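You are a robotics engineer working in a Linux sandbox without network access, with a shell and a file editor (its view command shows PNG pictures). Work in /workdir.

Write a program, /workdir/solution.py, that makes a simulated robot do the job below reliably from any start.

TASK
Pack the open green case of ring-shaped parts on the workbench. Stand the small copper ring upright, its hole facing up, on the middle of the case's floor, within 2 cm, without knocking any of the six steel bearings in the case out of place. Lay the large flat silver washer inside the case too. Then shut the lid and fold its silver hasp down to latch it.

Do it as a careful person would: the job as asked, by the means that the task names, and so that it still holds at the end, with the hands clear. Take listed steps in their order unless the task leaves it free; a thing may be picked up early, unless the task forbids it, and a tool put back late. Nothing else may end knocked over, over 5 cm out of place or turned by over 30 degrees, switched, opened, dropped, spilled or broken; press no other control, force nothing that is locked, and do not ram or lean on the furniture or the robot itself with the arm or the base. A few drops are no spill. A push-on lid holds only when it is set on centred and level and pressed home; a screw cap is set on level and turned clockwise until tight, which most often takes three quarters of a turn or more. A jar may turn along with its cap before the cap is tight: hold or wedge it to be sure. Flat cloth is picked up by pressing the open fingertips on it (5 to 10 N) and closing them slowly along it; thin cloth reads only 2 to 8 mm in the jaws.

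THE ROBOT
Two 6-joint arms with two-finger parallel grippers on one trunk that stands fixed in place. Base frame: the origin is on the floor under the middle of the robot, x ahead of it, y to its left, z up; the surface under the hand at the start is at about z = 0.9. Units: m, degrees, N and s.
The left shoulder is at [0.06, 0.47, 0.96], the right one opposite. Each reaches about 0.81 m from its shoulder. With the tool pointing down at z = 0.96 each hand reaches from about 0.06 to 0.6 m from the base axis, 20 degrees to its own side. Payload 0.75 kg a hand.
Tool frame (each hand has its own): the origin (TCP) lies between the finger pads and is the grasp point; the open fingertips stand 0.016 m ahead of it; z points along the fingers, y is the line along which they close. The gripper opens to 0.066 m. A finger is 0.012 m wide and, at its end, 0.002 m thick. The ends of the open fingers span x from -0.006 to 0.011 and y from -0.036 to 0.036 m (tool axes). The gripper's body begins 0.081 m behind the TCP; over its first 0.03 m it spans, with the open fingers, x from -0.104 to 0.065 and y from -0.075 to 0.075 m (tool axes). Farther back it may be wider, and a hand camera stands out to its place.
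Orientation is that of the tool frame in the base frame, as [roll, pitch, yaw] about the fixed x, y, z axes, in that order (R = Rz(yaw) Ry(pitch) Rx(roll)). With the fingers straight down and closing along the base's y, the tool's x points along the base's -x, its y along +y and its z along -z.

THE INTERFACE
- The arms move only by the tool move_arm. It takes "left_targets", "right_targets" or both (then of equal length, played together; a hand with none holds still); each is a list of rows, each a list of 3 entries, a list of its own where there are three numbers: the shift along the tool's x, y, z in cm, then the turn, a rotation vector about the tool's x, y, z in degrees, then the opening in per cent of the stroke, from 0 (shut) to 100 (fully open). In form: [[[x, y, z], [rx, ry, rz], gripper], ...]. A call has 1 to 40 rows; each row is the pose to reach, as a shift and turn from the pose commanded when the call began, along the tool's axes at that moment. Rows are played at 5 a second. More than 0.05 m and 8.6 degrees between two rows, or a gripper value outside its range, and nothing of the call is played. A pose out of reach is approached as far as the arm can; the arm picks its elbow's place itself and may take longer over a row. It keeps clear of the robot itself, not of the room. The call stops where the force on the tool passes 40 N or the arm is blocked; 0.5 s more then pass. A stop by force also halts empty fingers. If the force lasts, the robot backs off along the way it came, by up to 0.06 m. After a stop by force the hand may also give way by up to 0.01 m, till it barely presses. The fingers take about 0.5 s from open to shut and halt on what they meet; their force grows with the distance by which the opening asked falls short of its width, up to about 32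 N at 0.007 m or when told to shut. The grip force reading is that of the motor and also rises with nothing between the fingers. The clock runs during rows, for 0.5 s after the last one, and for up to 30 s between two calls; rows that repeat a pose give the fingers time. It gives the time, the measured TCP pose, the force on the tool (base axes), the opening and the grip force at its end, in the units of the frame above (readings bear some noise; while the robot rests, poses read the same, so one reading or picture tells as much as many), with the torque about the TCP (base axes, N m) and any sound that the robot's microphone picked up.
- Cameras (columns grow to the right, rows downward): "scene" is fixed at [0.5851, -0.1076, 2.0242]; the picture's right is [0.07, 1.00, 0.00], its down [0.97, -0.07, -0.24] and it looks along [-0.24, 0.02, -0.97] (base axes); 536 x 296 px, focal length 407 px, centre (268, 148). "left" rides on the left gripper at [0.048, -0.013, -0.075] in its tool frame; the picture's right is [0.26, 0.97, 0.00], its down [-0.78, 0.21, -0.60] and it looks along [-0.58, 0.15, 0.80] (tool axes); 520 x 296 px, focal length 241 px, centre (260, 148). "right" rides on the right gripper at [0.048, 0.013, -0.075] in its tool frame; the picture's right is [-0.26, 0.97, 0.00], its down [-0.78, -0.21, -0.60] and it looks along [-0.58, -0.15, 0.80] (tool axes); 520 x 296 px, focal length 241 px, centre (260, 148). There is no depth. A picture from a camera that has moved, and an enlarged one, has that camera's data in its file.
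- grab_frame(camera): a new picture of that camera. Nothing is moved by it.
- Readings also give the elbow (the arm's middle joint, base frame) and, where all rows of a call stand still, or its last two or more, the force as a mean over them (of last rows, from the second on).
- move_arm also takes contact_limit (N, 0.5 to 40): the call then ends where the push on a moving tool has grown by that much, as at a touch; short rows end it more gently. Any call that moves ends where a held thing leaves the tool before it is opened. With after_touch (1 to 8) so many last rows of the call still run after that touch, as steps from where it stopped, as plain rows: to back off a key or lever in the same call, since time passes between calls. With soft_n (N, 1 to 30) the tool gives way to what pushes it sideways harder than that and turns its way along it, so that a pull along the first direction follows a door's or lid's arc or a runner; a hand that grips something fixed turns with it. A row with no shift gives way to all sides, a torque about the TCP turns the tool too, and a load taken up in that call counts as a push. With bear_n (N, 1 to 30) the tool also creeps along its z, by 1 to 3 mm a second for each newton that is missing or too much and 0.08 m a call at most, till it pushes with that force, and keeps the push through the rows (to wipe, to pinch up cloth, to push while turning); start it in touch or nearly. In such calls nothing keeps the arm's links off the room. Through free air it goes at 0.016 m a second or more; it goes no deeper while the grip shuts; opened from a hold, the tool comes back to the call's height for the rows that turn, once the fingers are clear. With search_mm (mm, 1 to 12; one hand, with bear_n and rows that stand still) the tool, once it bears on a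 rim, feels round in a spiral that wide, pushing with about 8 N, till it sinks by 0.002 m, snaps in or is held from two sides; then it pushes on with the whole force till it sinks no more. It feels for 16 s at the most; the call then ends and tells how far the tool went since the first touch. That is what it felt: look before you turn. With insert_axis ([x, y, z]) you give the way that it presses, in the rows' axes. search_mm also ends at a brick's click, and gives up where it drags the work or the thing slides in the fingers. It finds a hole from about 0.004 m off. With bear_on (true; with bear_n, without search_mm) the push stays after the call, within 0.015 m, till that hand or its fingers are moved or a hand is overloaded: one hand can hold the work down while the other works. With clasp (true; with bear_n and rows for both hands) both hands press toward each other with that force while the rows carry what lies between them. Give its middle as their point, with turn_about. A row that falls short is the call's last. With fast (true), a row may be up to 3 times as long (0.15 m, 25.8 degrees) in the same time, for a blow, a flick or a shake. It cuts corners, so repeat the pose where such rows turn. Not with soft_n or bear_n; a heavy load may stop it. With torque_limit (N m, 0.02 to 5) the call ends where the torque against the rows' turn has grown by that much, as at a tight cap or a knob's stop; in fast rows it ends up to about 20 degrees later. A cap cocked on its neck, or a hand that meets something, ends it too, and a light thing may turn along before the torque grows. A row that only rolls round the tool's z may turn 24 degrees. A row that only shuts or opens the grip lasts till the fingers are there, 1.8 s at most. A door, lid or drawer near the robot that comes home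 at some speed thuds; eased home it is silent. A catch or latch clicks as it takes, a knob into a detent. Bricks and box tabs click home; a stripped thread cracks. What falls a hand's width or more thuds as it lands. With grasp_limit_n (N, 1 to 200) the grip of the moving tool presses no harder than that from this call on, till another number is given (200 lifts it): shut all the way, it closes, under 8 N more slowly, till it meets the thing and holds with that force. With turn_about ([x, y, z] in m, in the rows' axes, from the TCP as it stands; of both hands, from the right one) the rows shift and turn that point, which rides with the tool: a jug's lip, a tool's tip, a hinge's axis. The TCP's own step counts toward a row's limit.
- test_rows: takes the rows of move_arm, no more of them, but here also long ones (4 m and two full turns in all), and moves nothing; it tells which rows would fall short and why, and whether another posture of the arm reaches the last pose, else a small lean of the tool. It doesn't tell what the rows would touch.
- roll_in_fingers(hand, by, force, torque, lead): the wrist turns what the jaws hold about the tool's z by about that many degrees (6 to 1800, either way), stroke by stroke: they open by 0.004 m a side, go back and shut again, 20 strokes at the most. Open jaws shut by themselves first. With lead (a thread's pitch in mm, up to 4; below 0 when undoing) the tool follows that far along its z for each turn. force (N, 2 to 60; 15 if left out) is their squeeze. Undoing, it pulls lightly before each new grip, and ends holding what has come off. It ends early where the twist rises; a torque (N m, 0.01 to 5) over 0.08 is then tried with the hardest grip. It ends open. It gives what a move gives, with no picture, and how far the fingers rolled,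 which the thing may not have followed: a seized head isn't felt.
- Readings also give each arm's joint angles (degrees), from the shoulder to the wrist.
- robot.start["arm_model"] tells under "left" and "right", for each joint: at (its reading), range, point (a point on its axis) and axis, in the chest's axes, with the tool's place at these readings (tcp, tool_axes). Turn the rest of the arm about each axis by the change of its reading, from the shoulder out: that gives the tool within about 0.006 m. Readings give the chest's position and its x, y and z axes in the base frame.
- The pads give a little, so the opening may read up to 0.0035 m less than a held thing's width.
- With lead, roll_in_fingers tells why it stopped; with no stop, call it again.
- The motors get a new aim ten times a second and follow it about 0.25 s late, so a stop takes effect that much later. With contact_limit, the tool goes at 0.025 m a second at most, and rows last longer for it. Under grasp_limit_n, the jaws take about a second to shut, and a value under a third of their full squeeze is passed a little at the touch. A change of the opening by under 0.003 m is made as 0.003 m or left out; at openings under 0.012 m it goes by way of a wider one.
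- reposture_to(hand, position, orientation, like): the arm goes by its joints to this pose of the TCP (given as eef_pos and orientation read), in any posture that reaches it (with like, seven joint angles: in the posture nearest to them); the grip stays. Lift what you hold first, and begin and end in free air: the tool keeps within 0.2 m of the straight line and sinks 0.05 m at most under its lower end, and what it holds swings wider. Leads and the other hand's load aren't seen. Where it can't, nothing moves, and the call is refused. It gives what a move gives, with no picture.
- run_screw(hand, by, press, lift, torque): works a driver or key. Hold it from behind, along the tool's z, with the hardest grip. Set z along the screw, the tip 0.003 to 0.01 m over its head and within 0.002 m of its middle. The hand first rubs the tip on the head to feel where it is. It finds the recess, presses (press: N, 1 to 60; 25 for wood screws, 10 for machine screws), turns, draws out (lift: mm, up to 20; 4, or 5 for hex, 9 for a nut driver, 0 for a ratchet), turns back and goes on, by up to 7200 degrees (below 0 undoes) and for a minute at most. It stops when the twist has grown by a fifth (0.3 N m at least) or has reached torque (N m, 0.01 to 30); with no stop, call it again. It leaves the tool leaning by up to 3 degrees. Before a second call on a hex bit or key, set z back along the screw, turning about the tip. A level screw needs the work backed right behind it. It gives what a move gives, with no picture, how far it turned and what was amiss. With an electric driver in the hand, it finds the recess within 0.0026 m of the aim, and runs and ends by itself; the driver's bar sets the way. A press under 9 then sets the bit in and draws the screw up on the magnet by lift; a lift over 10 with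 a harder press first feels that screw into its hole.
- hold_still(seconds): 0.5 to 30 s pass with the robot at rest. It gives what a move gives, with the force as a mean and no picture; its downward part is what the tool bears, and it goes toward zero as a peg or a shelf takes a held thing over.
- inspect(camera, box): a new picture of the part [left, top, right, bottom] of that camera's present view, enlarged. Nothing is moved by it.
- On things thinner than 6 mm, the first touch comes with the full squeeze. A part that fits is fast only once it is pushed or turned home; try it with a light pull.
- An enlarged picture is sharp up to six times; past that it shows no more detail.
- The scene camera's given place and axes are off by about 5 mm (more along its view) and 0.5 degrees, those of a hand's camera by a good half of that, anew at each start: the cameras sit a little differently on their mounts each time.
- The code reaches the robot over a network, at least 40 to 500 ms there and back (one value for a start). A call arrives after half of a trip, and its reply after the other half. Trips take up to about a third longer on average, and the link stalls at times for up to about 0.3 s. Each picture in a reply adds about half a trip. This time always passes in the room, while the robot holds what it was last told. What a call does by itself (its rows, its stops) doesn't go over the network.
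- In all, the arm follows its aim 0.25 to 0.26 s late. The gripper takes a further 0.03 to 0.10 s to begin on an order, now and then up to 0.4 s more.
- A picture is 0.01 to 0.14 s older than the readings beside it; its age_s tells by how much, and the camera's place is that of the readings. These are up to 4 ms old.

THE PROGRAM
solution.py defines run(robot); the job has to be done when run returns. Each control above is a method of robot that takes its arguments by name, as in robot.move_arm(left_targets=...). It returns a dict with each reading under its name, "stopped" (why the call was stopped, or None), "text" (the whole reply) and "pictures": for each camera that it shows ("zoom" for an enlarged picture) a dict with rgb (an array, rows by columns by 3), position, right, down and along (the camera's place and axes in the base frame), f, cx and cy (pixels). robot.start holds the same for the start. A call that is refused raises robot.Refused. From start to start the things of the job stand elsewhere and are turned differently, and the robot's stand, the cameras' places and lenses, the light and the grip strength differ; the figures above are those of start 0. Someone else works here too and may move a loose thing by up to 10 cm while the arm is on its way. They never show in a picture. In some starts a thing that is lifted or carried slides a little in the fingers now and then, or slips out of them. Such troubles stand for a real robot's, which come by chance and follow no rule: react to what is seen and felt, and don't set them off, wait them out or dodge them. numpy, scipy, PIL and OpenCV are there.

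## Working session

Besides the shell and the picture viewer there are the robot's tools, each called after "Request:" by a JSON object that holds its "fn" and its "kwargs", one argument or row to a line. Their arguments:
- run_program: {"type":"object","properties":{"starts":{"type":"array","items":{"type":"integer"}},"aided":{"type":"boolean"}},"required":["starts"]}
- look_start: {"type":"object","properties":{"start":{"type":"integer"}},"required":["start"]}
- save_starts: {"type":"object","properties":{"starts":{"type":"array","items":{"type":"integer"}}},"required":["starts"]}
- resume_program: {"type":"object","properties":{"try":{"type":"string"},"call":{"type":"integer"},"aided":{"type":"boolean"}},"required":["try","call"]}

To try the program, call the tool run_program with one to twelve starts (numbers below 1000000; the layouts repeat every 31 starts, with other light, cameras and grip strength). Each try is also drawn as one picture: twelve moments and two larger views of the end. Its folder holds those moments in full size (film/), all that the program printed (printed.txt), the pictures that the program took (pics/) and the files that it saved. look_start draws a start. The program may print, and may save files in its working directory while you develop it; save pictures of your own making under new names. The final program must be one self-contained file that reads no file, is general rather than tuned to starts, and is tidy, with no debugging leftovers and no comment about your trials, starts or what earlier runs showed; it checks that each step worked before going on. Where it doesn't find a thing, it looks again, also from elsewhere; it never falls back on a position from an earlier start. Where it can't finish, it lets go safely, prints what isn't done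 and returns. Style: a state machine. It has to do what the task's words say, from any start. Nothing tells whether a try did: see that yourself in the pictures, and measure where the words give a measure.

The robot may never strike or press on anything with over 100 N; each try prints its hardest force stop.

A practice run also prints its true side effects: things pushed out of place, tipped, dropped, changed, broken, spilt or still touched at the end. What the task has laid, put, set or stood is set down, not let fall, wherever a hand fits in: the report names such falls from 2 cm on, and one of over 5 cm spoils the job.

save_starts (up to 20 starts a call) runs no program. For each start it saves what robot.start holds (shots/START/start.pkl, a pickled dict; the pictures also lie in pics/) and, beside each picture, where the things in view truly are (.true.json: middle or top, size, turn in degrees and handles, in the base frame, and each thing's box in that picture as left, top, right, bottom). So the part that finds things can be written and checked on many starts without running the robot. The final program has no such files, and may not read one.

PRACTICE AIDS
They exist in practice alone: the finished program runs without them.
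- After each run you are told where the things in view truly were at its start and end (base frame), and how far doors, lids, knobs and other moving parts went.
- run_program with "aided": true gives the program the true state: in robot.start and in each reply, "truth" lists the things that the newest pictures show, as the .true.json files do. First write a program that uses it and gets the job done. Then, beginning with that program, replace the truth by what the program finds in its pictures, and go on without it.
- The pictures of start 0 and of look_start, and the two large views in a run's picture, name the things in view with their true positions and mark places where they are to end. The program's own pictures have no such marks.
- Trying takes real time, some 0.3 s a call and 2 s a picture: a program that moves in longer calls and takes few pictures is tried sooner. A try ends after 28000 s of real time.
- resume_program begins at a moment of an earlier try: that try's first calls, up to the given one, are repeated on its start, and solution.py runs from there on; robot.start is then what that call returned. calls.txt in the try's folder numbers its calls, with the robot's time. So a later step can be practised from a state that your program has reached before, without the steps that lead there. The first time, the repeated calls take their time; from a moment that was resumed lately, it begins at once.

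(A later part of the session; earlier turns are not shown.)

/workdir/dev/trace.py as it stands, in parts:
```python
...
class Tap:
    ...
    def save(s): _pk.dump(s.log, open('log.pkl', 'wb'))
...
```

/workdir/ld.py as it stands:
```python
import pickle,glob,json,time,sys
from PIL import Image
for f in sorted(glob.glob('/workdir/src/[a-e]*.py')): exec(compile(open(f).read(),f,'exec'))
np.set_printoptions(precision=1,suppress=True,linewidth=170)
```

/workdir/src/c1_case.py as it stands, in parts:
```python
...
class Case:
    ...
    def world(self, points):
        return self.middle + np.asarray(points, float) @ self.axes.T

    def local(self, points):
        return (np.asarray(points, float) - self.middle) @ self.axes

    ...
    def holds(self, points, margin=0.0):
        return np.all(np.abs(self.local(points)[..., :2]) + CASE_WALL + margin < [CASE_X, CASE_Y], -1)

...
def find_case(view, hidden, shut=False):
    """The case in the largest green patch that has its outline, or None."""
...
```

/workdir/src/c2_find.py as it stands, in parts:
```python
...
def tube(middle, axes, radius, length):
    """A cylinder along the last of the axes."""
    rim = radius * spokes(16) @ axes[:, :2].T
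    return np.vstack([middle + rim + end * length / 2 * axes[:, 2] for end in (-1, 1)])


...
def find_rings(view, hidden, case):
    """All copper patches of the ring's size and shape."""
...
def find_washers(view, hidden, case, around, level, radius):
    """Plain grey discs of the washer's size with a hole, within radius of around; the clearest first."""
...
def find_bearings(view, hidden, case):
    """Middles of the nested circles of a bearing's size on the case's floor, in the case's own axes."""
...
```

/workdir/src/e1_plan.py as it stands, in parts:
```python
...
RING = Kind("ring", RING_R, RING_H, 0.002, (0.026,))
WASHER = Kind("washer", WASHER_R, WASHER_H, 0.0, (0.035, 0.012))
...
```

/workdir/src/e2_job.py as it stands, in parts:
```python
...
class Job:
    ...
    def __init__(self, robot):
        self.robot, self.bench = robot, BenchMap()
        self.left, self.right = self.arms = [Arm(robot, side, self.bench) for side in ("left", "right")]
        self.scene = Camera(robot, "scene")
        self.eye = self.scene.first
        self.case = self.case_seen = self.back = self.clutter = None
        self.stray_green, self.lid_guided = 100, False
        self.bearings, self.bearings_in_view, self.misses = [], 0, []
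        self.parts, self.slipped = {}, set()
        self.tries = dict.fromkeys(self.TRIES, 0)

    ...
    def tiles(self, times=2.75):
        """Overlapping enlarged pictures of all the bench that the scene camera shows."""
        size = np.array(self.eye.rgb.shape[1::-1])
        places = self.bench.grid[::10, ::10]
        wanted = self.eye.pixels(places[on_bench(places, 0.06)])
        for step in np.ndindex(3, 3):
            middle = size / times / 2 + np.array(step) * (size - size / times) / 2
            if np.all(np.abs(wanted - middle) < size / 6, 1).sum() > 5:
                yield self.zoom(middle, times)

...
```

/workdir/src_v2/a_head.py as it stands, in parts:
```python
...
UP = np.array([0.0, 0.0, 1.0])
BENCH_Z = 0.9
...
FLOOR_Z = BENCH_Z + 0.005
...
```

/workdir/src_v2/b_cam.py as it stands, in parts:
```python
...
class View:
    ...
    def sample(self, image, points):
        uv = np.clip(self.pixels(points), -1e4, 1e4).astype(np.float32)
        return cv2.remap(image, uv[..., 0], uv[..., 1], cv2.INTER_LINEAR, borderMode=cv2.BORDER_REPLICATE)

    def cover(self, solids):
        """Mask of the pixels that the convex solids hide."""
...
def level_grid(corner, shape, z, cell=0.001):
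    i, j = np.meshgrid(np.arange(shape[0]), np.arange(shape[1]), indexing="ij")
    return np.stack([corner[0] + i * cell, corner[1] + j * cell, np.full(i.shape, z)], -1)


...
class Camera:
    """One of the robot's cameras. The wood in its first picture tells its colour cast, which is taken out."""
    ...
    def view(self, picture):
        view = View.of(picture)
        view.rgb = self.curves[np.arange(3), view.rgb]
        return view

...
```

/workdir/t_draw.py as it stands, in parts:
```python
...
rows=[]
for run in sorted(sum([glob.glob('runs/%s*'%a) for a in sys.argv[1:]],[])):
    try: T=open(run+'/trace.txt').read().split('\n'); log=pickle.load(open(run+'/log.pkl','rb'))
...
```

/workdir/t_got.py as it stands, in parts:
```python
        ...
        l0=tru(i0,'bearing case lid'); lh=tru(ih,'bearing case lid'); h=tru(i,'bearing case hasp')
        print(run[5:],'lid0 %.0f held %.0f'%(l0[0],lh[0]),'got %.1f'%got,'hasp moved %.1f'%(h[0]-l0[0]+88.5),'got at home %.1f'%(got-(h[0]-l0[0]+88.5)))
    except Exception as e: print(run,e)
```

```bash
cd /workdir && cat > verify.py <<'P'
exec(open('/workdir/ld.py').read())
# ring, washer and bearings in the last wide zoom before the lid is lowered, in the frame of the bearings' known pattern
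nom=np.array([(x,y) for x in(-40,35) for y in(-80,0,80)],float)
def load(p):
    d=json.load(open(p[:-4]+'.json')); d['rgb']=np.array(Image.open(p).convert('RGB')); return d
class R: pass
tiles=[]
for run in sorted(glob.glob('runs/%s*'%sys.argv[1])):
    r=R(); r.start={'pictures':{'scene':load(sorted(glob.glob(run+'/pics/*_scene.png')+glob.glob(run+'/film/none'))[0])}}
    cam=Camera(r,'scene'); f0=cam.first.f
    zs=[(p,json.load(open(p[:-4]+'.json'))['f']/f0) for p in sorted(glob.glob(run+'/pics/*_zoom.png'))]
    case=None; chosen=None; first=None; lastring=None
    for p,m in zs:
        v=cam.view(load(p)); hid=np.zeros(v.rgb.shape[:2],bool)
        if case is None and 1.7<m<1.9: case=find_case(v,hid)
        if case is not None and 2.9<m<3.1:
            if first is None: first=find_bearings(v,hid,case)
            rings=[q for q in find_rings(v,hid,case) if case.holds(q.foot)]
            if rings: chosen=(p,v,rings[0])
        if case is not None and m>5.5:
            rings=[q for q in find_rings(v,hid,case) if case.holds(q.foot)]
            if rings: lastring=(p,rings[0])
    p,v,ring=chosen; ring=lastring[1]
    w=[q for q in find_washers(v,hid,case,case.middle+BENCH_Z*UP,FLOOR_Z,0.15) if case.holds(q.foot)][0]
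    mask=v.cover([tube(q.foot+UP*k.height/2,np.eye(3),k.radius+0.003,k.height+0.004) for q,k in((ring,RING),(w,WASHER))])
    b=np.array(find_bearings(v,mask,case))[:6,:2]*1000; b0=np.array(first)[:6,:2]*1000
    near=nom[np.argmin(np.linalg.norm(b[:,None]-nom,axis=2),1)]; off=np.median(b-near,0)
    rr=case.local(ring.foot)[:2]*1000-off
    print(run[14:],p[-12:-9],lastring[0][-12:-9],'ring',rr,'%.0f mm'%np.linalg.norm(rr),'upright' if ring.lying is None else 'LYING','washer',case.local(w.foot)[:2]*1000-off,'bearings',len(b),'off pattern %.1f'%np.linalg.norm(b-near-off,axis=1).max(),'moved %.1f'%np.linalg.norm(b[:,None]-b0,axis=2).min(1).max())
    g=case.world(level_grid((-0.09,-0.135),(270,405),FLOOR_Z+0.005,0.001/1.5))
    t=np.ascontiguousarray(v.sample(v.rgb,g)); cv2.putText(t,run[14:],(5,18),0,0.6,(255,255,0),2); tiles.append(t)
while len(tiles)%4: tiles.append(tiles[0]*0)
Image.fromarray(np.vstack([np.hstack(tiles[i:i+4]) for i in range(0,len(tiles),4)])).save('my/verify_%s.png'%sys.argv[1])
P
python verify.py 047
```

```text
611001 076 086 ring [1.8 1. ] 2 mm upright washer [-1.3 46.5] bearings 6 off pattern 1.1 moved 3.2
623457 102 111 ring [ 2.9 -0.5] 3 mm upright washer [ 0. 46.] bearings 6 off pattern 1.0 moved 0.0
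637829 121 130 ring [ 0.8 -0.3] 1 mm upright washer [-1.9 47. ] bearings 6 off pattern 0.0 moved 1.0
648213 101 110 ring [1.2 0.4] 1 mm upright washer [-0.8 48.5] bearings 6 off pattern 1.1 moved 0.0Traceback (most recent call last):
  File "/workdir/verify.py", line 23, in <module>
    p,v,ring=chosen; ring=lastring[1]
    ^^^^^^^^
TypeError: cannot unpack non-iterable NoneType object
```

```bash
cd /workdir && python - <<'P'
s=open('verify.py').read()
s=s.replace('''            rings=[q for q in find_rings(v,hid,case) if case.holds(q.foot)]
            if rings: chosen=(p,v,rings[0])
''','''            wide=(p,v)
''').replace("if rings: lastring=(p,rings[0])","if rings: lastring=(p,rings[0]); chosen=wide").replace("p,v,ring=chosen; ring=lastring[1]","p,v=chosen; ring=lastring[1]")
open('verify.py','w').write(s)
P
python verify.py 047
```

```text
611001 076 086 ring [1.8 1. ] 2 mm upright washer [-1.3 46.5] bearings 6 off pattern 1.1 moved 3.2
623457 102 111 ring [ 2.9 -0.5] 3 mm upright washer [ 0. 46.] bearings 6 off pattern 1.0 moved 0.0
637829 121 130 ring [ 0.8 -0.3] 1 mm upright washer [-1.9 47. ] bearings 6 off pattern 0.0 moved 1.0
648213 101 110 ring [1.2 0.4] 1 mm upright washer [-0.8 48.5] bearings 6 off pattern 1.1 moved 0.0
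659947 105 114 ring [1.4 0.8] 2 mm upright washer [-1.3 48.5] bearings 6 off pattern 0.7 moved 2.0
671393 098 107 ring [ 2.  -1.2] 2 mm upright washer [ 0.1 46. ] bearings 6 off pattern 0.0 moved 0.0
684521 079 088 ring [1.9 1.7] 3 mm upright washer [-0.8 49. ] bearings 6 off pattern 1.0 moved 1.4
697733 103 113 ring [-0.4 -2.3] 2 mm upright washer [-0.7 44. ] bearings 6 off pattern 1.4 moved 1.0
709151 078 087 ring [ 1.6 -0.6] 2 mm upright washer [-0.4 46. ] bearings 6 off pattern 1.1 moved 1.0
722879 135 146 ring [ 3.3 -1.6] 4 mm upright washer [-1.2 43. ] bearings 6 off pattern 1.0 moved 3.2
735607 081 090 ring [1.1 1.3] 2 mm upright washer [-2.2 47. ] bearings 6 off pattern 2.1 moved 1.0
748999 138 148 ring [ 3.3 -1.9] 4 mm upright washer [-4.3 44. ] bearings 6 off pattern 0.0 moved 0.0
```

View /workdir/my/verify_047.png

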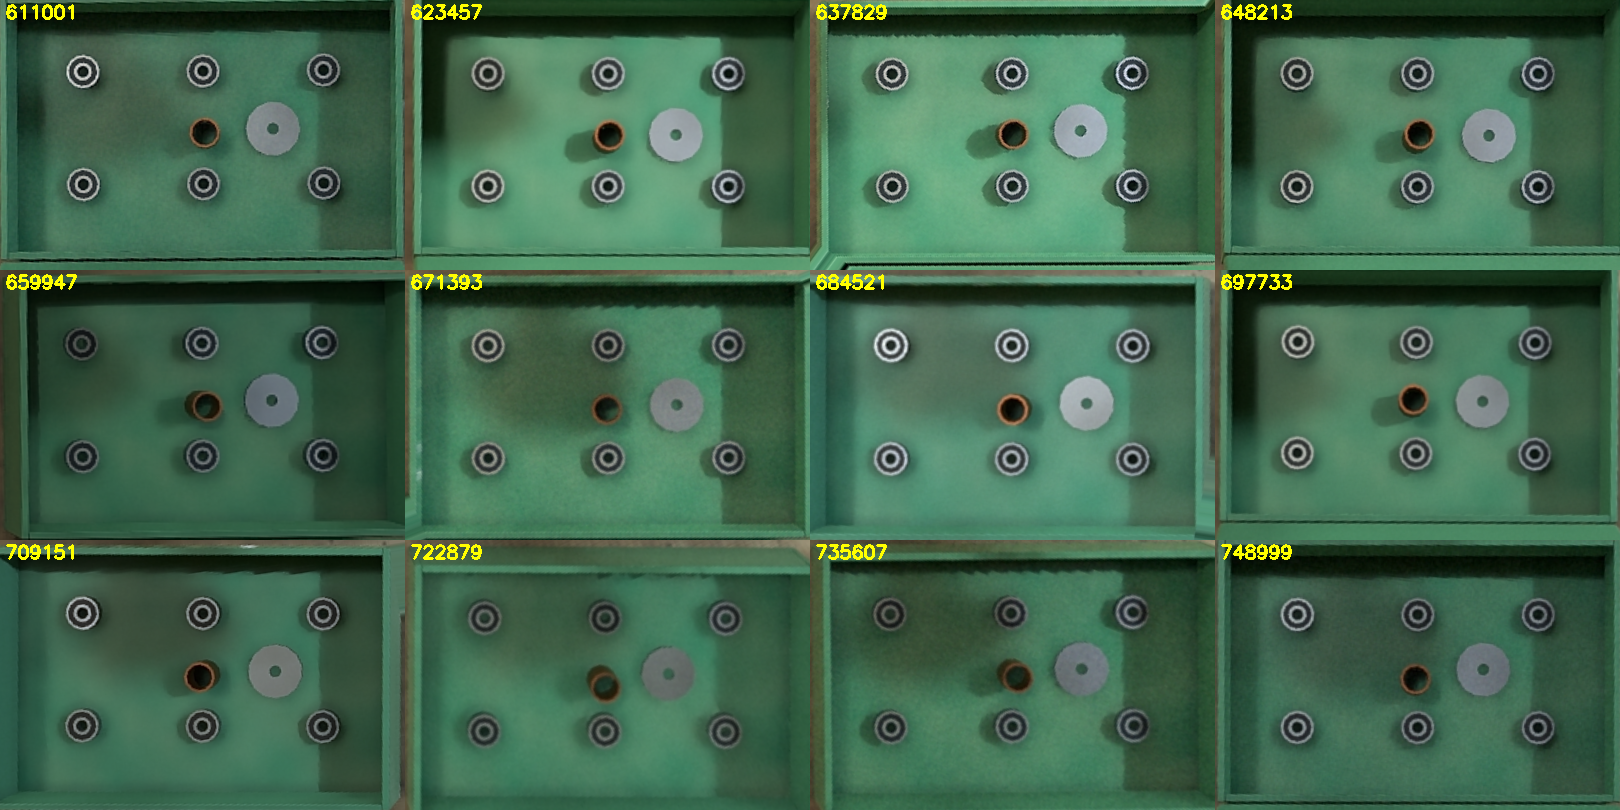

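Request:
{"fn": "run_program", "kwargs": {
  "starts": [803311,815527,829643,836759,841877,858991,864103,877219,883337,896453,905569,918687]
}}

```text
start 803311: the program ran to its end; ended at 175 s after 106 calls; force stops 0; side effects: none; picture: runs/048_start803311/film.png
truly, at the start (base frame, m): copper ferrule middle [0.387, -0.206, 0.908], turned -23.0 degrees; bearing case top [0.45, 0.05, 0.905], turned -90.0 degrees; ball bearing middle [0.41, 0.05, 0.908], turned -87.0 degrees; ball bearing middle [0.485, 0.05, 0.908], turned -95.0 degrees; fender washer middle [0.351, 0.29, 0.901], turned 83.0 degrees; bearing case lid middle [0.57, 0.049, 1.027], turned to 110.0 degrees (shut 0.0, open 110.0); bearing case hasp middle [0.606, 0.05, 1.125], turned to 80.0 degrees (shut 0.0, open 80.0); brass knob middle [0.4, -0.28, 0.913], turned 0.0 degrees; moisture meter switch middle [0.577, 0.421, 0.93], slid to -0.0 (shut 0.0, open 0.012); moisture meter middle [0.569, 0.468, 0.913], turned 100.0 degrees; started nail middle [0.62, -0.35, 0.975], slid to 0.0 (shut 0.0, open 0.025); cordless driver chuck middle [0.63, 0.276, 1.094], turned to -0.0 degrees (shut 0.0, open 360.0); walnut serving board middle [0.63, -0.56, 0.91], turned 90.0 degrees; bar clamp middle [0.6, 0.759, 0.912], turned 0.0 degrees; ball bearing middle [0.41, 0.13, 0.908], turned -93.0 degrees; shelf beam middle [0.62, -0.27, 0.93], turned 90.0 degrees
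truly, at the end (base frame, m): bearing case lid middle [0.449, 0.051, 0.954], turned to -0.0 degrees (shut 0.0, open 110.0); bearing case hasp middle [0.36, 0.052, 0.94], turned to 0.8 degrees (shut 0.0, open 80.0); brass knob middle [0.4, -0.28, 0.913], turned 0.0 degrees; moisture meter switch middle [0.577, 0.421, 0.93], slid to -0.0 (shut 0.0, open 0.012); moisture meter middle [0.569, 0.468, 0.913], turned 100.0 degrees
truly, parts that move: bearing case lid turns from 0 (shut) to 110 (open) degrees: 110 at the start, -0 to 110 on the way, -0 at the end; bearing case hasp turns from 0 (shut) to 80 (open) degrees: 80 at the start, -0 to 80 on the way, 0.8 at the end; moisture meter switch slides from 0 (shut) to 12 (open) mm: -0 at the start, -0 to -0 on the way, -0 at the end; started nail slides from 0 (shut) to 25 (open) mm: 0 at the start, 0 to 0 on the way, 0 at the end; cordless driver chuck turns from 0 (shut) to 360 (open) degrees: -0 at the start, -0 to -0 on the way, -0 at the end; centre top bench drawer slides from 0 (shut) to 380 (open) mm: 0 at the start, 0 to 0 on the way, 0 at the end
Done: the ring and the washer are in the case, the lid is shut and the hasp is latched.

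start 815527: the program ran to its end; ended at 209 s after 107 calls; force stops 0; side effects: none; picture: runs/048_start815527/film.png
truly, at the start (base frame, m): copper ferrule middle [0.401, -0.229, 0.908], turned -95.0 degrees; bearing case top [0.45, 0.05, 0.905], turned -90.0 degrees; ball bearing middle [0.41, 0.05, 0.908], turned -87.0 degrees; ball bearing middle [0.485, 0.05, 0.908], turned -95.0 degrees; fender washer middle [0.333, 0.269, 0.901], turned 172.0 degrees; bearing case lid middle [0.57, 0.049, 1.027], turned to 110.0 degrees (shut 0.0, open 110.0); bearing case hasp middle [0.606, 0.05, 1.125], turned to 80.0 degrees (shut 0.0, open 80.0); brass knob middle [0.4, -0.28, 0.913], turned 0.0 degrees; moisture meter switch middle [0.577, 0.421, 0.93], slid to -0.0 (shut 0.0, open 0.012); moisture meter middle [0.569, 0.468, 0.913], turned 100.0 degrees; started nail middle [0.62, -0.35, 0.975], slid to 0.0 (shut 0.0, open 0.025); walnut serving board middle [0.63, -0.56, 0.91], turned 90.0 degrees; bar clamp middle [0.6, 0.759, 0.912], turned 0.0 degrees; ball bearing middle [0.41, 0.13, 0.908], turned -93.0 degrees; shelf beam middle [0.62, -0.27, 0.93], turned 90.0 degrees; cordless driver direction switch middle [0.691, 0.269, 1.07], slid to 0.0 (shut 0.0, open 0.008)
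truly, at the end (base frame, m): bearing case lid middle [0.452, 0.052, 0.954], turned to -0.0 degrees (shut 0.0, open 110.0); bearing case hasp middle [0.364, 0.052, 0.94], turned to -0.0 degrees (shut 0.0, open 80.0); brass knob middle [0.4, -0.28, 0.913], turned 0.0 degrees
truly, parts that move: bearing case lid turns from 0 (shut) to 110 (open) degrees: 110 at the start, -0 to 110 on the way, -0 at the end; bearing case hasp turns from 0 (shut) to 80 (open) degrees: 80 at the start, -0 to 80 on the way, -0 at the end; moisture meter switch slides from 0 (shut) to 12 (open) mm: -0 at the start, -0 to -0 on the way, -0 at the end; started nail slides from 0 (shut) to 25 (open) mm: 0 at the start, 0 to 0 on the way, 0 at the end; cordless driver direction switch slides from 0 (shut) to 8 (open) mm: 0 at the start, 0 to 0 on the way, 0 at the end; old nail slides from 0 (shut) to 25 (open) mm: 16 at the start, 16 to 16 on the way, 16 at the end; cordless driver chuck turns from 0 (shut) to 360 (open) degrees: -0 at the start, -0 to -0 on the way, -0 at the end
Done: the ring and the washer are in the case, the lid is shut and the hasp is latched.

start 829643: the program ran to its end; ended at 191 s after 108 calls; force stops 0; side effects: none; picture: runs/048_start829643/film.png
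truly, at the start (base frame, m): copper ferrule middle [0.463, -0.2, 0.908], turned 174.0 degrees; bearing case top [0.45, 0.05, 0.905], turned -90.0 degrees; ball bearing middle [0.41, 0.05, 0.908], turned -87.0 degrees; ball bearing middle [0.485, 0.05, 0.908], turned -95.0 degrees; fender washer middle [0.383, 0.297, 0.901], turned -163.0 degrees; bearing case lid middle [0.57, 0.049, 1.027], turned to 110.0 degrees (shut 0.0, open 110.0); bearing case hasp middle [0.606, 0.05, 1.125], turned to 80.0 degrees (shut 0.0, open 80.0); brass knob middle [0.4, -0.28, 0.913], turned 0.0 degrees; moisture meter switch middle [0.577, 0.421, 0.93], slid to -0.0 (shut 0.0, open 0.012); moisture meter middle [0.569, 0.468, 0.913], turned 100.0 degrees; started nail middle [0.62, -0.35, 0.975], slid to 0.0 (shut 0.0, open 0.025); cordless driver chuck middle [0.63, 0.276, 1.094], turned to -0.0 degrees (shut 0.0, open 360.0); walnut serving board middle [0.63, -0.56, 0.91], turned 90.0 degrees; bar clamp middle [0.6, 0.759, 0.912], turned 0.0 degrees; ball bearing middle [0.41, 0.13, 0.908], turned -93.0 degrees; shelf beam middle [0.62, -0.27, 0.93], turned 90.0 degrees
truly, at the end (base frame, m): bearing case lid middle [0.452, 0.051, 0.954], turned to -0.0 degrees (shut 0.0, open 110.0); bearing case hasp middle [0.364, 0.052, 0.94], turned to -0.0 degrees (shut 0.0, open 80.0); brass knob middle [0.4, -0.28, 0.913], turned 0.0 degrees; moisture meter switch middle [0.577, 0.421, 0.93], slid to -0.0 (shut 0.0, open 0.012); moisture meter middle [0.569, 0.468, 0.913], turned 100.0 degrees
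truly, parts that move: bearing case lid turns from 0 (shut) to 110 (open) degrees: 110 at the start, -0 to 110 on the way, -0 at the end; bearing case hasp turns from 0 (shut) to 80 (open) degrees: 80 at the start, -0 to 80 on the way, -0 at the end; moisture meter switch slides from 0 (shut) to 12 (open) mm: -0 at the start, -0 to -0 on the way, -0 at the end; started nail slides from 0 (shut) to 25 (open) mm: 0 at the start, 0 to 0 on the way, 0 at the end; cordless driver chuck turns from 0 (shut) to 360 (open) degrees: -0 at the start, -0 to -0 on the way, -0 at the end; centre top bench drawer slides from 0 (shut) to 380 (open) mm: 0 at the start, 0 to 0 on the way, 0 at the end; old nail slides from 0 (shut) to 25 (open) mm: 16 at the start, 16 to 16 on the way, 16 at the end
Done: the ring and the washer are in the case, the lid is shut and the hasp is latched.

start 836759: the program ran to its end; ended at 180 s after 112 calls; force stops 0; side effects: none; picture: runs/048_start836759/film.png
truly, at the start (base frame, m): copper ferrule middle [0.49, -0.295, 0.908], turned -86.0 degrees; bearing case top [0.45, 0.05, 0.905], turned -90.0 degrees; ball bearing middle [0.41, 0.05, 0.908], turned -87.0 degrees; ball bearing middle [0.485, 0.05, 0.908], turned -95.0 degrees; fender washer middle [0.45, 0.24, 0.901], turned 159.0 degrees; bearing case lid middle [0.57, 0.049, 1.027], turned to 110.0 degrees (shut 0.0, open 110.0); bearing case hasp middle [0.606, 0.05, 1.125], turned to 80.0 degrees (shut 0.0, open 80.0); brass knob middle [0.4, -0.28, 0.913], turned 0.0 degrees; moisture meter switch middle [0.577, 0.421, 0.93], slid to -0.0 (shut 0.0, open 0.012); moisture meter middle [0.569, 0.468, 0.913], turned 100.0 degrees; started nail middle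 [0.62, -0.35, 0.975], slid to 0.0 (shut 0.0, open 0.025); walnut serving board middle [0.63, -0.56, 0.91], turned 90.0 degrees; bar clamp middle [0.6, 0.759, 0.912], turned 0.0 degrees; ball bearing middle [0.41, 0.13, 0.908], turned -93.0 degrees; shelf beam middle [0.62, -0.27, 0.93], turned 90.0 degrees
truly, at the end (base frame, m): bearing case lid middle [0.45, 0.053, 0.954], turned to -0.0 degrees (shut 0.0, open 110.0); bearing case hasp middle [0.362, 0.053, 0.94], turned to -0.0 degrees (shut 0.0, open 80.0); brass knob middle [0.4, -0.28, 0.913], turned 0.0 degrees
truly, parts that move: bearing case lid turns from 0 (shut) to 110 (open) degrees: 110 at the start, -0 to 110 on the way, -0 at the end; bearing case hasp turns from 0 (shut) to 80 (open) degrees: 80 at the start, -0 to 80 on the way, -0 at the end; moisture meter switch slides from 0 (shut) to 12 (open) mm: -0 at the start, -0 to -0 on the way, -0 at the end; started nail slides from 0 (shut) to 25 (open) mm: 0 at the start, 0 to 0 on the way, 0 at the end; centre top bench drawer slides from 0 (shut) to 380 (open) mm: 0 at the start, 0 to 0 on the way, 0 at the end; old nail slides from 0 (shut) to 25 (open) mm: 16 at the start, 16 to 16 on the way, 16 at the end; cordless driver chuck turns from 0 (shut) to 360 (open) degrees: -0 at the start, -0 to -0 on the way, -0 at the end
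Done: the ring and the washer are in the case, the lid is shut and the hasp is latched.

start 841877: the program ran to its end; ended at 236 s after 114 calls; force stops 0; side effects: none; picture: runs/048_start841877/film.png
truly, at the start (base frame, m): copper ferrule middle [0.401, -0.229, 0.908], turned -95.0 degrees; bearing case top [0.45, 0.05, 0.905], turned -90.0 degrees; ball bearing middle [0.41, 0.05, 0.908], turned -87.0 degrees; ball bearing middle [0.485, 0.05, 0.908], turned -95.0 degrees; fender washer middle [0.333, 0.269, 0.901], turned 172.0 degrees; bearing case lid middle [0.57, 0.049, 1.027], turned to 110.0 degrees (shut 0.0, open 110.0); bearing case hasp middle [0.606, 0.05, 1.125], turned to 80.0 degrees (shut 0.0, open 80.0); brass knob middle [0.4, -0.28, 0.913], turned 0.0 degrees; moisture meter switch middle [0.577, 0.421, 0.93], slid to -0.0 (shut 0.0, open 0.012); moisture meter middle [0.569, 0.468, 0.913], turned 100.0 degrees; started nail middle [0.62, -0.35, 0.975], slid to 0.0 (shut 0.0, open 0.025); cordless driver chuck middle [0.63, 0.276, 1.094], turned to -0.0 degrees (shut 0.0, open 360.0); walnut serving board middle [0.63, -0.56, 0.91], turned 90.0 degrees; bar clamp middle [0.6, 0.759, 0.912], turned 0.0 degrees; ball bearing middle [0.41, 0.13, 0.908], turned -93.0 degrees; shelf beam middle [0.62, -0.27, 0.93], turned 90.0 degrees
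truly, at the end (base frame, m): bearing case lid middle [0.457, 0.049, 0.954], turned to -0.0 degrees (shut 0.0, open 110.0); bearing case hasp middle [0.368, 0.052, 0.94], turned to 0.1 degrees (shut 0.0, open 80.0); brass knob middle [0.4, -0.28, 0.913], turned 0.0 degrees; moisture meter switch middle [0.577, 0.421, 0.93], slid to -0.0 (shut 0.0, open 0.012); moisture meter middle [0.569, 0.468, 0.913], turned 100.0 degrees
truly, parts that move: bearing case lid turns from 0 (shut) to 110 (open) degrees: 110 at the start, -0 to 110 on the way, -0 at the end; bearing case hasp turns from 0 (shut) to 80 (open) degrees: 80 at the start, -0 to 80 on the way, 0.1 at the end; moisture meter switch slides from 0 (shut) to 12 (open) mm: -0 at the start, -0 to -0 on the way, -0 at the end; started nail slides from 0 (shut) to 25 (open) mm: 0 at the start, 0 to 0 on the way, 0 at the end; cordless driver chuck turns from 0 (shut) to 360 (open) degrees: -0 at the start, -0 to -0 on the way, -0 at the end; old nail slides from 0 (shut) to 25 (open) mm: 16 at the start, 16 to 16 on the way, 16 at the end; centre top bench drawer slides from 0 (shut) to 380 (open) mm: 0 at the start, 0 to 0 on the way, 0 at the end
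Done: the ring and the washer are in the case, the lid is shut and the hasp is latched.

start 858991: the program ran to its end; ended at 225 s after 109 calls; force stops 0; side effects: none; picture: runs/048_start858991/film.png
truly, at the start (base frame, m): bearing case top [0.45, 0.05, 0.905], turned -90.0 degrees; ball bearing middle [0.41, 0.05, 0.908], turned -87.0 degrees; ball bearing middle [0.485, 0.05, 0.908], turned -95.0 degrees; fender washer middle [0.562, 0.309, 0.901], turned 20.0 degrees; bearing case lid middle [0.57, 0.049, 1.027], turned to 110.0 degrees (shut 0.0, open 110.0); bearing case hasp middle [0.606, 0.05, 1.125], turned to 80.0 degrees (shut 0.0, open 80.0); brass knob middle [0.4, -0.28, 0.913], turned 0.0 degrees; moisture meter switch middle [0.577, 0.421, 0.93], slid to -0.0 (shut 0.0, open 0.012); moisture meter middle [0.569, 0.468, 0.913], turned 100.0 degrees; started nail middle [0.62, -0.35, 0.975], slid to 0.0 (shut 0.0, open 0.025); cordless driver chuck middle [0.63, 0.276, 1.094], turned to -0.0 degrees (shut 0.0, open 360.0); walnut serving board middle [0.63, -0.56, 0.91], turned 90.0 degrees; bar clamp middle [0.6, 0.759, 0.912], turned 0.0 degrees; ball bearing middle [0.41, 0.13, 0.908], turned -93.0 degrees; shelf beam middle [0.62, -0.27, 0.93], turned 90.0 degrees
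truly, at the end (base frame, m): bearing case lid middle [0.451, 0.052, 0.954], turned to -0.0 degrees (shut 0.0, open 110.0); bearing case hasp middle [0.363, 0.052, 0.94], turned to 0.0 degrees (shut 0.0, open 80.0); brass knob middle [0.4, -0.28, 0.913], turned 0.0 degrees; moisture meter switch middle [0.577, 0.421, 0.93], slid to -0.0 (shut 0.0, open 0.012); moisture meter middle [0.569, 0.468, 0.913], turned 100.0 degrees
truly, parts that move: bearing case lid turns from 0 (shut) to 110 (open) degrees: 110 at the start, -0 to 110 on the way, -0 at the end; bearing case hasp turns from 0 (shut) to 80 (open) degrees: 80 at the start, -0 to 80 on the way, 0 at the end; moisture meter switch slides from 0 (shut) to 12 (open) mm: -0 at the start, -0 to -0 on the way, -0 at the end; started nail slides from 0 (shut) to 25 (open) mm: 0 at the start, 0 to 0 on the way, 0 at the end; cordless driver chuck turns from 0 (shut) to 360 (open) degrees: -0 at the start, -0 to -0 on the way, -0 at the end; centre top bench drawer slides from 0 (shut) to 380 (open) mm: 0 at the start, 0 to 0 on the way, 0 at the end
Done: the ring and the washer are in the case, the lid is shut and the hasp is latched.

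start 864103: the program ran to its end; ended at 254 s after 141 calls; force stops 0; side effects: none; picture: runs/048_start864103/film.png
truly, at the start (base frame, m): copper ferrule middle [0.343, -0.239, 0.908], turned 24.0 degrees; bearing case top [0.45, 0.05, 0.905], turned -90.0 degrees; ball bearing middle [0.41, 0.05, 0.908], turned -87.0 degrees; ball bearing middle [0.485, 0.05, 0.908], turned -95.0 degrees; fender washer middle [0.32, 0.357, 0.901], turned 2.0 degrees; bearing case lid middle [0.57, 0.049, 1.027], turned to 110.0 degrees (shut 0.0, open 110.0); bearing case hasp middle [0.606, 0.05, 1.125], turned to 80.0 degrees (shut 0.0, open 80.0); brass knob middle [0.4, -0.28, 0.913], turned 0.0 degrees; moisture meter switch middle [0.577, 0.421, 0.93], slid to -0.0 (shut 0.0, open 0.012); moisture meter middle [0.569, 0.468, 0.913], turned 100.0 degrees; started nail middle [0.62, -0.35, 0.975], slid to 0.0 (shut 0.0, open 0.025); walnut serving board middle [0.63, -0.56, 0.91], turned 90.0 degrees; bar clamp middle [0.6, 0.759, 0.912], turned 0.0 degrees; north top bench drawer middle [0.479, 0.545, 0.77], slid to 0.0 (shut 0.0, open 0.38); ball bearing middle [0.41, 0.13, 0.908], turned -93.0 degrees; shelf beam middle [0.62, -0.27, 0.93], turned 90.0 degrees
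truly, at the end (base frame, m): bearing case lid middle [0.45, 0.053, 0.954], turned to -0.0 degrees (shut 0.0, open 110.0); bearing case hasp middle [0.362, 0.053, 0.94], turned to -0.0 degrees (shut 0.0, open 80.0); brass knob middle [0.4, -0.28, 0.913], turned 0.0 degrees
truly, parts that move: bearing case lid turns from 0 (shut) to 110 (open) degrees: 110 at the start, -0 to 110 on the way, -0 at the end; bearing case hasp turns from 0 (shut) to 80 (open) degrees: 80 at the start, -0 to 80 on the way, -0 at the end; moisture meter switch slides from 0 (shut) to 12 (open) mm: -0 at the start, -0 to -0 on the way, -0 at the end; started nail slides from 0 (shut) to 25 (open) mm: 0 at the start, 0 to 0 on the way, 0 at the end; north top bench drawer slides from 0 (shut) to 380 (open) mm: 0 at the start, 0 to 0 on the way, 0 at the end; old nail slides from 0 (shut) to 25 (open) mm: 16 at the start, 16 to 16 on the way, 16 at the end; cordless driver chuck turns from 0 (shut) to 360 (open) degrees: -0 at the start, -0 to -0 on the way, -0 at the end
Done: the ring and the washer are in the case, the lid is shut and the hasp is latched.

start 877219: the program ran to its end; ended at 205 s after 111 calls; force stops 0; side effects: none; picture: runs/048_start877219/film.png
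truly, at the start (base frame, m): bearing case top [0.45, 0.05, 0.905], turned -90.0 degrees; ball bearing middle [0.41, 0.05, 0.908], turned -87.0 degrees; ball bearing middle [0.485, 0.05, 0.908], turned -95.0 degrees; fender washer middle [0.562, 0.309, 0.901], turned 20.0 degrees; bearing case lid middle [0.57, 0.049, 1.027], turned to 110.0 degrees (shut 0.0, open 110.0); bearing case hasp middle [0.606, 0.05, 1.125], turned to 80.0 degrees (shut 0.0, open 80.0); brass knob middle [0.4, -0.28, 0.913], turned 0.0 degrees; moisture meter switch middle [0.577, 0.421, 0.93], slid to -0.0 (shut 0.0, open 0.012); moisture meter middle [0.569, 0.468, 0.913], turned 100.0 degrees; started nail middle [0.62, -0.35, 0.975], slid to 0.0 (shut 0.0, open 0.025); cordless driver chuck middle [0.63, 0.276, 1.094], turned to -0.0 degrees (shut 0.0, open 360.0); walnut serving board middle [0.63, -0.56, 0.91], turned 90.0 degrees; bar clamp middle [0.6, 0.759, 0.912], turned 0.0 degrees; north top bench drawer middle [0.479, 0.545, 0.77], slid to 0.0 (shut 0.0, open 0.38); ball bearing middle [0.41, 0.13, 0.908], turned -93.0 degrees; shelf beam middle [0.62, -0.27, 0.93], turned 90.0 degrees
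truly, at the end (base frame, m): bearing case lid middle [0.447, 0.05, 0.954], turned to -0.0 degrees (shut 0.0, open 110.0); bearing case hasp middle [0.359, 0.051, 0.94], turned to -0.0 degrees (shut 0.0, open 80.0); brass knob middle [0.4, -0.28, 0.913], turned 0.0 degrees; moisture meter switch middle [0.577, 0.421, 0.93], slid to -0.0 (shut 0.0, open 0.012); moisture meter middle [0.569, 0.468, 0.913], turned 100.0 degrees
truly, parts that move: bearing case lid turns from 0 (shut) to 110 (open) degrees: 110 at the start, -0 to 110 on the way, -0 at the end; bearing case hasp turns from 0 (shut) to 80 (open) degrees: 80 at the start, -0 to 80 on the way, -0 at the end; moisture meter switch slides from 0 (shut) to 12 (open) mm: -0 at the start, -0 to -0 on the way, -0 at the end; started nail slides from 0 (shut) to 25 (open) mm: 0 at the start, 0 to 0 on the way, 0 at the end; cordless driver chuck turns from 0 (shut) to 360 (open) degrees: -0 at the start, -0 to -0 on the way, -0 at the end; north top bench drawer slides from 0 (shut) to 380 (open) mm: 0 at the start, 0 to 0 on the way, 0 at the end; centre top bench drawer slides from 0 (shut) to 380 (open) mm: 0 at the start, 0 to 0 on the way, 0 at the end; centre middle bench drawer slides from 0 (shut) to 380 (open) mm: 0 at the start, 0 to 0 on the way, 0 at the end
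Done: the ring and the washer are in the case, the lid is shut and the hasp is latched.

start 883337: the program ran to its end; ended at 227 s after 141 calls; force stops 0; side effects: none; picture: runs/048_start883337/film.png
truly, at the start (base frame, m): copper ferrule middle [0.441, -0.244, 0.908], turned 173.0 degrees; bearing case top [0.45, 0.1, 0.905], turned -90.0 degrees; ball bearing middle [0.41, 0.1, 0.908], turned -87.0 degrees; ball bearing middle [0.485, 0.1, 0.908], turned -95.0 degrees; fender washer middle [0.314, 0.378, 0.901], turned 103.0 degrees; bearing case lid middle [0.57, 0.099, 1.027], turned to 110.0 degrees (shut 0.0, open 110.0); bearing case hasp middle [0.606, 0.1, 1.125], turned to 80.0 degrees (shut 0.0, open 80.0); brass knob middle [0.4, -0.23, 0.913], turned 0.0 degrees; moisture meter switch middle [0.577, 0.471, 0.93], slid to -0.0 (shut 0.0, open 0.012); cordless driver chuck middle [0.63, 0.326, 1.094], turned to -0.0 degrees (shut 0.0, open 360.0); moisture meter middle [0.569, 0.518, 0.913], turned 100.0 degrees; ball bearing middle [0.41, 0.18, 0.908], turned -93.0 degrees; walnut serving board middle [0.63, -0.51, 0.91], turned 90.0 degrees; ball bearing middle [0.485, 0.18, 0.908], turned -95.0 degrees; cordless driver trigger middle [0.684, 0.316, 1.051], slid to -0.0 (shut 0.0, open 0.008); cordless driver direction switch middle [0.691, 0.319, 1.07], slid to 0.0 (shut 0.0, open 0.008)
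truly, at the end (base frame, m): bearing case lid middle [0.452, 0.104, 0.954], turned to -0.0 degrees (shut 0.0, open 110.0); bearing case hasp middle [0.364, 0.104, 0.94], turned to -0.0 degrees (shut 0.0, open 80.0); brass knob middle [0.4, -0.23, 0.913], turned 0.0 degrees; moisture meter switch middle [0.577, 0.471, 0.93], slid to -0.0 (shut 0.0, open 0.012); moisture meter middle [0.569, 0.518, 0.913], turned 100.0 degrees; cordless driver chuck middle [0.63, 0.326, 1.094], turned to -0.0 degrees (shut 0.0, open 360.0)
truly, parts that move: bearing case lid turns from 0 (shut) to 110 (open) degrees: 110 at the start, -0 to 110 on the way, -0 at the end; bearing case hasp turns from 0 (shut) to 80 (open) degrees: 80 at the start, -0 to 80 on the way, -0 at the end; moisture meter switch slides from 0 (shut) to 12 (open) mm: -0 at the start, -0 to -0 on the way, -0 at the end; cordless driver chuck turns from 0 (shut) to 360 (open) degrees: -0 at the start, -0 to -0 on the way, -0 at the end; cordless driver trigger slides from 0 (shut) to 8 (open) mm: -0 at the start, -0 to -0 on the way, -0 at the end; cordless driver direction switch slides from 0 (shut) to 8 (open) mm: 0 at the start, 0 to 0 on the way, 0 at the end; centre top bench drawer slides from 0 (shut) to 380 (open) mm: 0 at the start, 0 to 0 on the way, 0 at the end; started nail slides from 0 (shut) to 25 (open) mm: 0 at the start, 0 to 0 on the way, 0 at the end
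Done: the ring and the washer are in the case, the lid is shut and the hasp is latched.

start 896453: the program ran to its end; ended at 176 s after 109 calls; force stops 0; side effects: none; picture: runs/048_start896453/film.png
truly, at the start (base frame, m): bearing case top [0.45, 0.05, 0.905], turned -90.0 degrees; ball bearing middle [0.41, 0.05, 0.908], turned -87.0 degrees; ball bearing middle [0.485, 0.05, 0.908], turned -95.0 degrees; fender washer middle [0.42, 0.312, 0.901], turned -30.0 degrees; bearing case lid middle [0.57, 0.049, 1.027], turned to 110.0 degrees (shut 0.0, open 110.0); bearing case hasp middle [0.606, 0.05, 1.125], turned to 80.0 degrees (shut 0.0, open 80.0); brass knob middle [0.4, -0.28, 0.913], turned 0.0 degrees; moisture meter switch middle [0.577, 0.421, 0.93], slid to -0.0 (shut 0.0, open 0.012); moisture meter middle [0.569, 0.468, 0.913], turned 100.0 degrees; cordless driver chuck middle [0.63, 0.276, 1.094], turned to -0.0 degrees (shut 0.0, open 360.0); walnut serving board middle [0.63, -0.56, 0.91], turned 90.0 degrees; bar clamp middle [0.6, 0.759, 0.912], turned 0.0 degrees; ball bearing middle [0.41, 0.13, 0.908], turned -93.0 degrees; shelf beam middle [0.62, -0.27, 0.93], turned 90.0 degrees; cordless driver direction switch middle [0.691, 0.269, 1.07], slid to 0.0 (shut 0.0, open 0.008)
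truly, at the end (base frame, m): bearing case lid middle [0.451, 0.051, 0.954], turned to -0.0 degrees (shut 0.0, open 110.0); bearing case hasp middle [0.362, 0.052, 0.94], turned to -0.0 degrees (shut 0.0, open 80.0); brass knob middle [0.4, -0.28, 0.913], turned 0.0 degrees; moisture meter switch middle [0.577, 0.421, 0.93], slid to -0.0 (shut 0.0, open 0.012); moisture meter middle [0.569, 0.468, 0.913], turned 100.0 degrees
truly, parts that move: bearing case lid turns from 0 (shut) to 110 (open) degrees: 110 at the start, -0 to 110 on the way, -0 at the end; bearing case hasp turns from 0 (shut) to 80 (open) degrees: 80 at the start, -0 to 80 on the way, -0 at the end; moisture meter switch slides from 0 (shut) to 12 (open) mm: -0 at the start, -0 to -0 on the way, -0 at the end; cordless driver chuck turns from 0 (shut) to 360 (open) degrees: -0 at the start, -0 to -0 on the way, -0 at the end; cordless driver direction switch slides from 0 (shut) to 8 (open) mm: 0 at the start, 0 to 0 on the way, 0 at the end; started nail slides from 0 (shut) to 25 (open) mm: 0 at the start, 0 to 0 on the way, 0 at the end; cordless driver trigger slides from 0 (shut) to 8 (open) mm: -0 at the start, -0 to -0 on the way, -0 at the end
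Done: the ring and the washer are in the case, the lid is shut and the hasp is latched.

start 905569: the program ran to its end; ended at 382 s after 245 calls; force stops 0; side effects: kit was pushed out of place; picture: runs/048_start905569/film.png
truly, at the start (base frame, m): copper ferrule middle [0.418, -0.232, 0.908], turned 139.0 degrees; bearing case top [0.45, 0.05, 0.905], turned -90.0 degrees; ball bearing middle [0.41, 0.05, 0.908], turned -87.0 degrees; ball bearing middle [0.485, 0.05, 0.908], turned -95.0 degrees; fender washer middle [0.38, 0.401, 0.901], turned -170.0 degrees; bearing case lid middle [0.57, 0.049, 1.027], turned to 110.0 degrees (shut 0.0, open 110.0); bearing case hasp middle [0.606, 0.05, 1.125], turned to 80.0 degrees (shut 0.0, open 80.0); brass knob middle [0.4, -0.28, 0.913], turned 0.0 degrees; moisture meter switch middle [0.577, 0.421, 0.93], slid to -0.0 (shut 0.0, open 0.012); moisture meter middle [0.569, 0.468, 0.913], turned 100.0 degrees; started nail middle [0.62, -0.35, 0.975], slid to 0.0 (shut 0.0, open 0.025); cordless driver chuck middle [0.63, 0.276, 1.094], turned to -0.0 degrees (shut 0.0, open 360.0); walnut serving board middle [0.63, -0.56, 0.91], turned 90.0 degrees; bar clamp middle [0.6, 0.759, 0.912], turned 0.0 degrees; ball bearing middle [0.41, 0.13, 0.908], turned -93.0 degrees; shelf beam middle [0.62, -0.27, 0.93], turned 90.0 degrees
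truly, at the end (base frame, m): bearing case lid middle [0.516, 0.063, 0.954], turned to -0.0 degrees (shut 0.0, open 110.0); bearing case hasp middle [0.434, 0.098, 0.94], turned to -0.0 degrees (shut 0.0, open 80.0); brass knob middle [0.4, -0.28, 0.913], turned 0.0 degrees; moisture meter switch middle [0.577, 0.421, 0.93], slid to -0.0 (shut 0.0, open 0.012); moisture meter middle [0.569, 0.468, 0.913], turned 100.0 degrees
truly, parts that move: bearing case lid turns from 0 (shut) to 110 (open) degrees: 110 at the start, -0 to 110 on the way, -0 at the end; bearing case hasp turns from 0 (shut) to 80 (open) degrees: 80 at the start, -0 to 80 on the way, -0 at the end; moisture meter switch slides from 0 (shut) to 12 (open) mm: -0 at the start, -0 to -0 on the way, -0 at the end; started nail slides from 0 (shut) to 25 (open) mm: 0 at the start, 0 to 0 on the way, 0 at the end; cordless driver chuck turns from 0 (shut) to 360 (open) degrees: -0 at the start, -0 to -0 on the way, -0 at the end; cordless driver trigger slides from 0 (shut) to 8 (open) mm: -0 at the start, -0 to -0 on the way, -0 at the end; old nail slides from 0 (shut) to 25 (open) mm: 16 at the start, 16 to 16 on the way, 16 at the end; cordless driver direction switch slides from 0 (shut) to 8 (open) mm: 0 at the start, 0 to 0 on the way, 0 at the end
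The washer slipped out of the fingers.
The washer slipped out of the fingers.
The washer slipped out of the fingers.
The washer slipped out of the fingers.
1 of the bearings are no longer seen in their places.
Done: the ring and the washer are in the case, the lid is shut and the hasp is latched.

start 918687: the program ran to its end; ended at 210 s after 111 calls; force stops 0; side effects: none; picture: runs/048_start918687/film.png
truly, at the start (base frame, m): copper ferrule middle [0.413, -0.134, 0.908], turned 14.0 degrees; bearing case top [0.45, 0.05, 0.905], turned -90.0 degrees; ball bearing middle [0.41, 0.05, 0.908], turned -87.0 degrees; ball bearing middle [0.485, 0.05, 0.908], turned -95.0 degrees; fender washer middle [0.515, 0.219, 0.901], turned 140.0 degrees; bearing case lid middle [0.57, 0.049, 1.027], turned to 110.0 degrees (shut 0.0, open 110.0); bearing case hasp middle [0.606, 0.05, 1.125], turned to 80.0 degrees (shut 0.0, open 80.0); brass knob middle [0.4, -0.28, 0.913], turned 0.0 degrees; moisture meter switch middle [0.577, 0.421, 0.93], slid to -0.0 (shut 0.0, open 0.012); moisture meter middle [0.569, 0.468, 0.913], turned 100.0 degrees; started nail middle [0.62, -0.35, 0.975], slid to 0.0 (shut 0.0, open 0.025); cordless driver chuck middle [0.63, 0.276, 1.094], turned to -0.0 degrees (shut 0.0, open 360.0); walnut serving board middle [0.63, -0.56, 0.91], turned 90.0 degrees; ball bearing middle [0.41, 0.13, 0.908], turned -93.0 degrees; bar clamp middle [0.6, 0.759, 0.912], turned 0.0 degrees; north top bench drawer middle [0.479, 0.545, 0.77], slid to 0.0 (shut 0.0, open 0.38)
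truly, at the end (base frame, m): bearing case lid middle [0.45, 0.052, 0.954], turned to -0.0 degrees (shut 0.0, open 110.0); bearing case hasp middle [0.362, 0.052, 0.94], turned to -0.0 degrees (shut 0.0, open 80.0); brass knob middle [0.4, -0.28, 0.913], turned 0.0 degrees; moisture meter switch middle [0.577, 0.421, 0.93], slid to -0.0 (shut 0.0, open 0.012); moisture meter middle [0.569, 0.468, 0.913], turned 100.0 degrees
truly, parts that move: bearing case lid turns from 0 (shut) to 110 (open) degrees: 110 at the start, -0 to 110 on the way, -0 at the end; bearing case hasp turns from 0 (shut) to 80 (open) degrees: 80 at the start, -0 to 80 on the way, -0 at the end; moisture meter switch slides from 0 (shut) to 12 (open) mm: -0 at the start, -0 to -0 on the way, -0 at the end; started nail slides from 0 (shut) to 25 (open) mm: 0 at the start, 0 to 0 on the way, 0 at the end; cordless driver chuck turns from 0 (shut) to 360 (open) degrees: -0 at the start, -0 to -0 on the way, -0 at the end; north top bench drawer slides from 0 (shut) to 380 (open) mm: 0 at the start, 0 to 0 on the way, 0 at the end; centre top bench drawer slides from 0 (shut) to 380 (open) mm: 0 at the start, 0 to 0 on the way, 0 at the end; battery pack release lever turns from 0 (shut) to 45 (open) degrees: -0 at the start, -0 to -0 on the way, -0 at the end
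Done: the ring and the washer are in the case, the lid is shut and the hasp is latched.
```

```bash
cd /workdir && md5sum solution.py keep_final_v2.py && python verify.py 048; ls runs/048_start905569/film; ls runs/048_start905569/pics | grep png | sed 's/_zoom.png/z/;s/_left.png/L/;s/_right.png/R/;s/_scene.png/S/' | tr '\n' ' '; cat v.py
```

```text
e8b6ea61ddf07e86741314a52f54ada4  solution.py
e8b6ea61ddf07e86741314a52f54ada4  keep_final_v2.py
803311 079 088 ring [2.7 1. ] 3 mm upright washer [-2.4 47. ] bearings 6 off pattern 1.1 moved 3.0
815527 083 092 ring [ 2.8 -2.1] 4 mm upright washer [-1.1 45.5] bearings 6 off pattern 0.7 moved 1.0
829643 082 091 ring [ 4.8 -0.5] 5 mm upright washer [ 2.2 50. ] bearings 6 off pattern 0.0 moved 1.0
836759 081 091 ring [ 1.6 -0.6] 2 mm upright washer [-2.2 43. ] bearings 6 off pattern 1.1 moved 2.0
841877 080 089 ring [-0.5 -0.1] 0 mm upright washer [ 1.3 41. ] bearings 6 off pattern 1.0 moved 0.0
858991 083 092 ring [2.1 0.2] 2 mm upright washer [-4.1 50. ] bearings 6 off pattern 1.4 moved 1.4
864103 122 131 ring [ 3.5 -4. ] 5 mm upright washer [-2.6 49. ] bearings 6 off pattern 1.0 moved 2.2
877219 081 092 ring [5.8 0.7] 6 mm upright washer [-3.4 45.9] bearings 6 off pattern 1.4 moved 3.2
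883337 116 125 ring [3.1 2.3] 4 mm upright washer [ 0.1 51. ] bearings 6 off pattern 1.4 moved 1.0
896453 080 089 ring [3.2 2.7] 4 mm upright washer [-0.8 47. ] bearings 6 off pattern 1.0 moved 1.4
905569 237 246 ring [ 29.2 -16.3] 33 mm upright washer [46.2 25.5] bearings 3 off pattern 42.0 moved 45.3
918687 083 092 ring [ 5.4 -0.9] 5 mm upright washer [-0.1 45. ] bearings 6 off pattern 1.0 moved 2.0
00_0s.png
01_20s.png
02_37s.png
03_64s.png
04_87s.png
05_104s.png
06_135s.png
07_162s.png
08_207s.png
09_257s.png
10_309s.png
11_382s.png
000L 000R 000S 003z 004z 005z 006z 007z 009z 010z 011S 012z 013z 014z 017L 021R 023z 024z 026z 029R 031R 038z 039R 049z 050z 051z 052z 054L 057L 060z 062z 063z 064z 065z 066z 067z 068z 070z 072L 075L 077L 087z 088z 089z 090z 092z 093z 094z 095z 096z 097z 100L 102L 104L 113z 114z 115z 116z 117z 119z 120z 121z 122z 123z 126L 128L 130L 137z 138z 141L 143L 145L 153z 154z 155z 156z 157z 159z 160z 161z 162z 163z 164z 166L 170L 172L 176z 177z 178z 179z 180z 181z 182z 183z 184z 187L 189L 192z 193z 194z 195z 196z 198z 199z 200z 201z 203L 205L 207L 215z 216L 224z 225z 226z 227z 228z 229z 230z 231z 232z 233z 234z 235z 237z 238z 239z 240z 243z 245z 246z 255z 256z 259z 263L 270L 273L 279L import sys,pickle,numpy as np,cv2
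from PIL import Image
# v.py run cols scale idx...   (indices into log.pkl; a:b ranges)
run,cols,sc=sys.argv[1],int(sys.argv[2]),float(sys.argv[3]); log=pickle.load(open(run+'/log.pkl','rb'))
idx=[]
for a in sys.argv[4:]:
    idx+=list(range(*map(int,a.split(':')))) if ':' in a else [int(a)]
ims=[]
for i in idx:
    if i>=len(log): continue
    for c,p in log[i][2].get('pictures',{}).items():
        b=np.zeros((296,536,3),np.uint8); a=p['rgb']; b[:a.shape[0],:a.shape[1]]=a[:296,:536]
        b=cv2.resize(b,None,fx=sc,fy=sc,interpolation=cv2.INTER_AREA); cv2.putText(b,f'{i} {c}',(5,15),0,0.5,(255,255,0),1); ims.append(b)
while len(ims)%cols: ims.append(np.zeros_like(ims[0]))
Image.fromarray(np.vstack([np.hstack(ims[i:i+cols]) for i in range(0,len(ims),cols)])).save('my/a.png')
```

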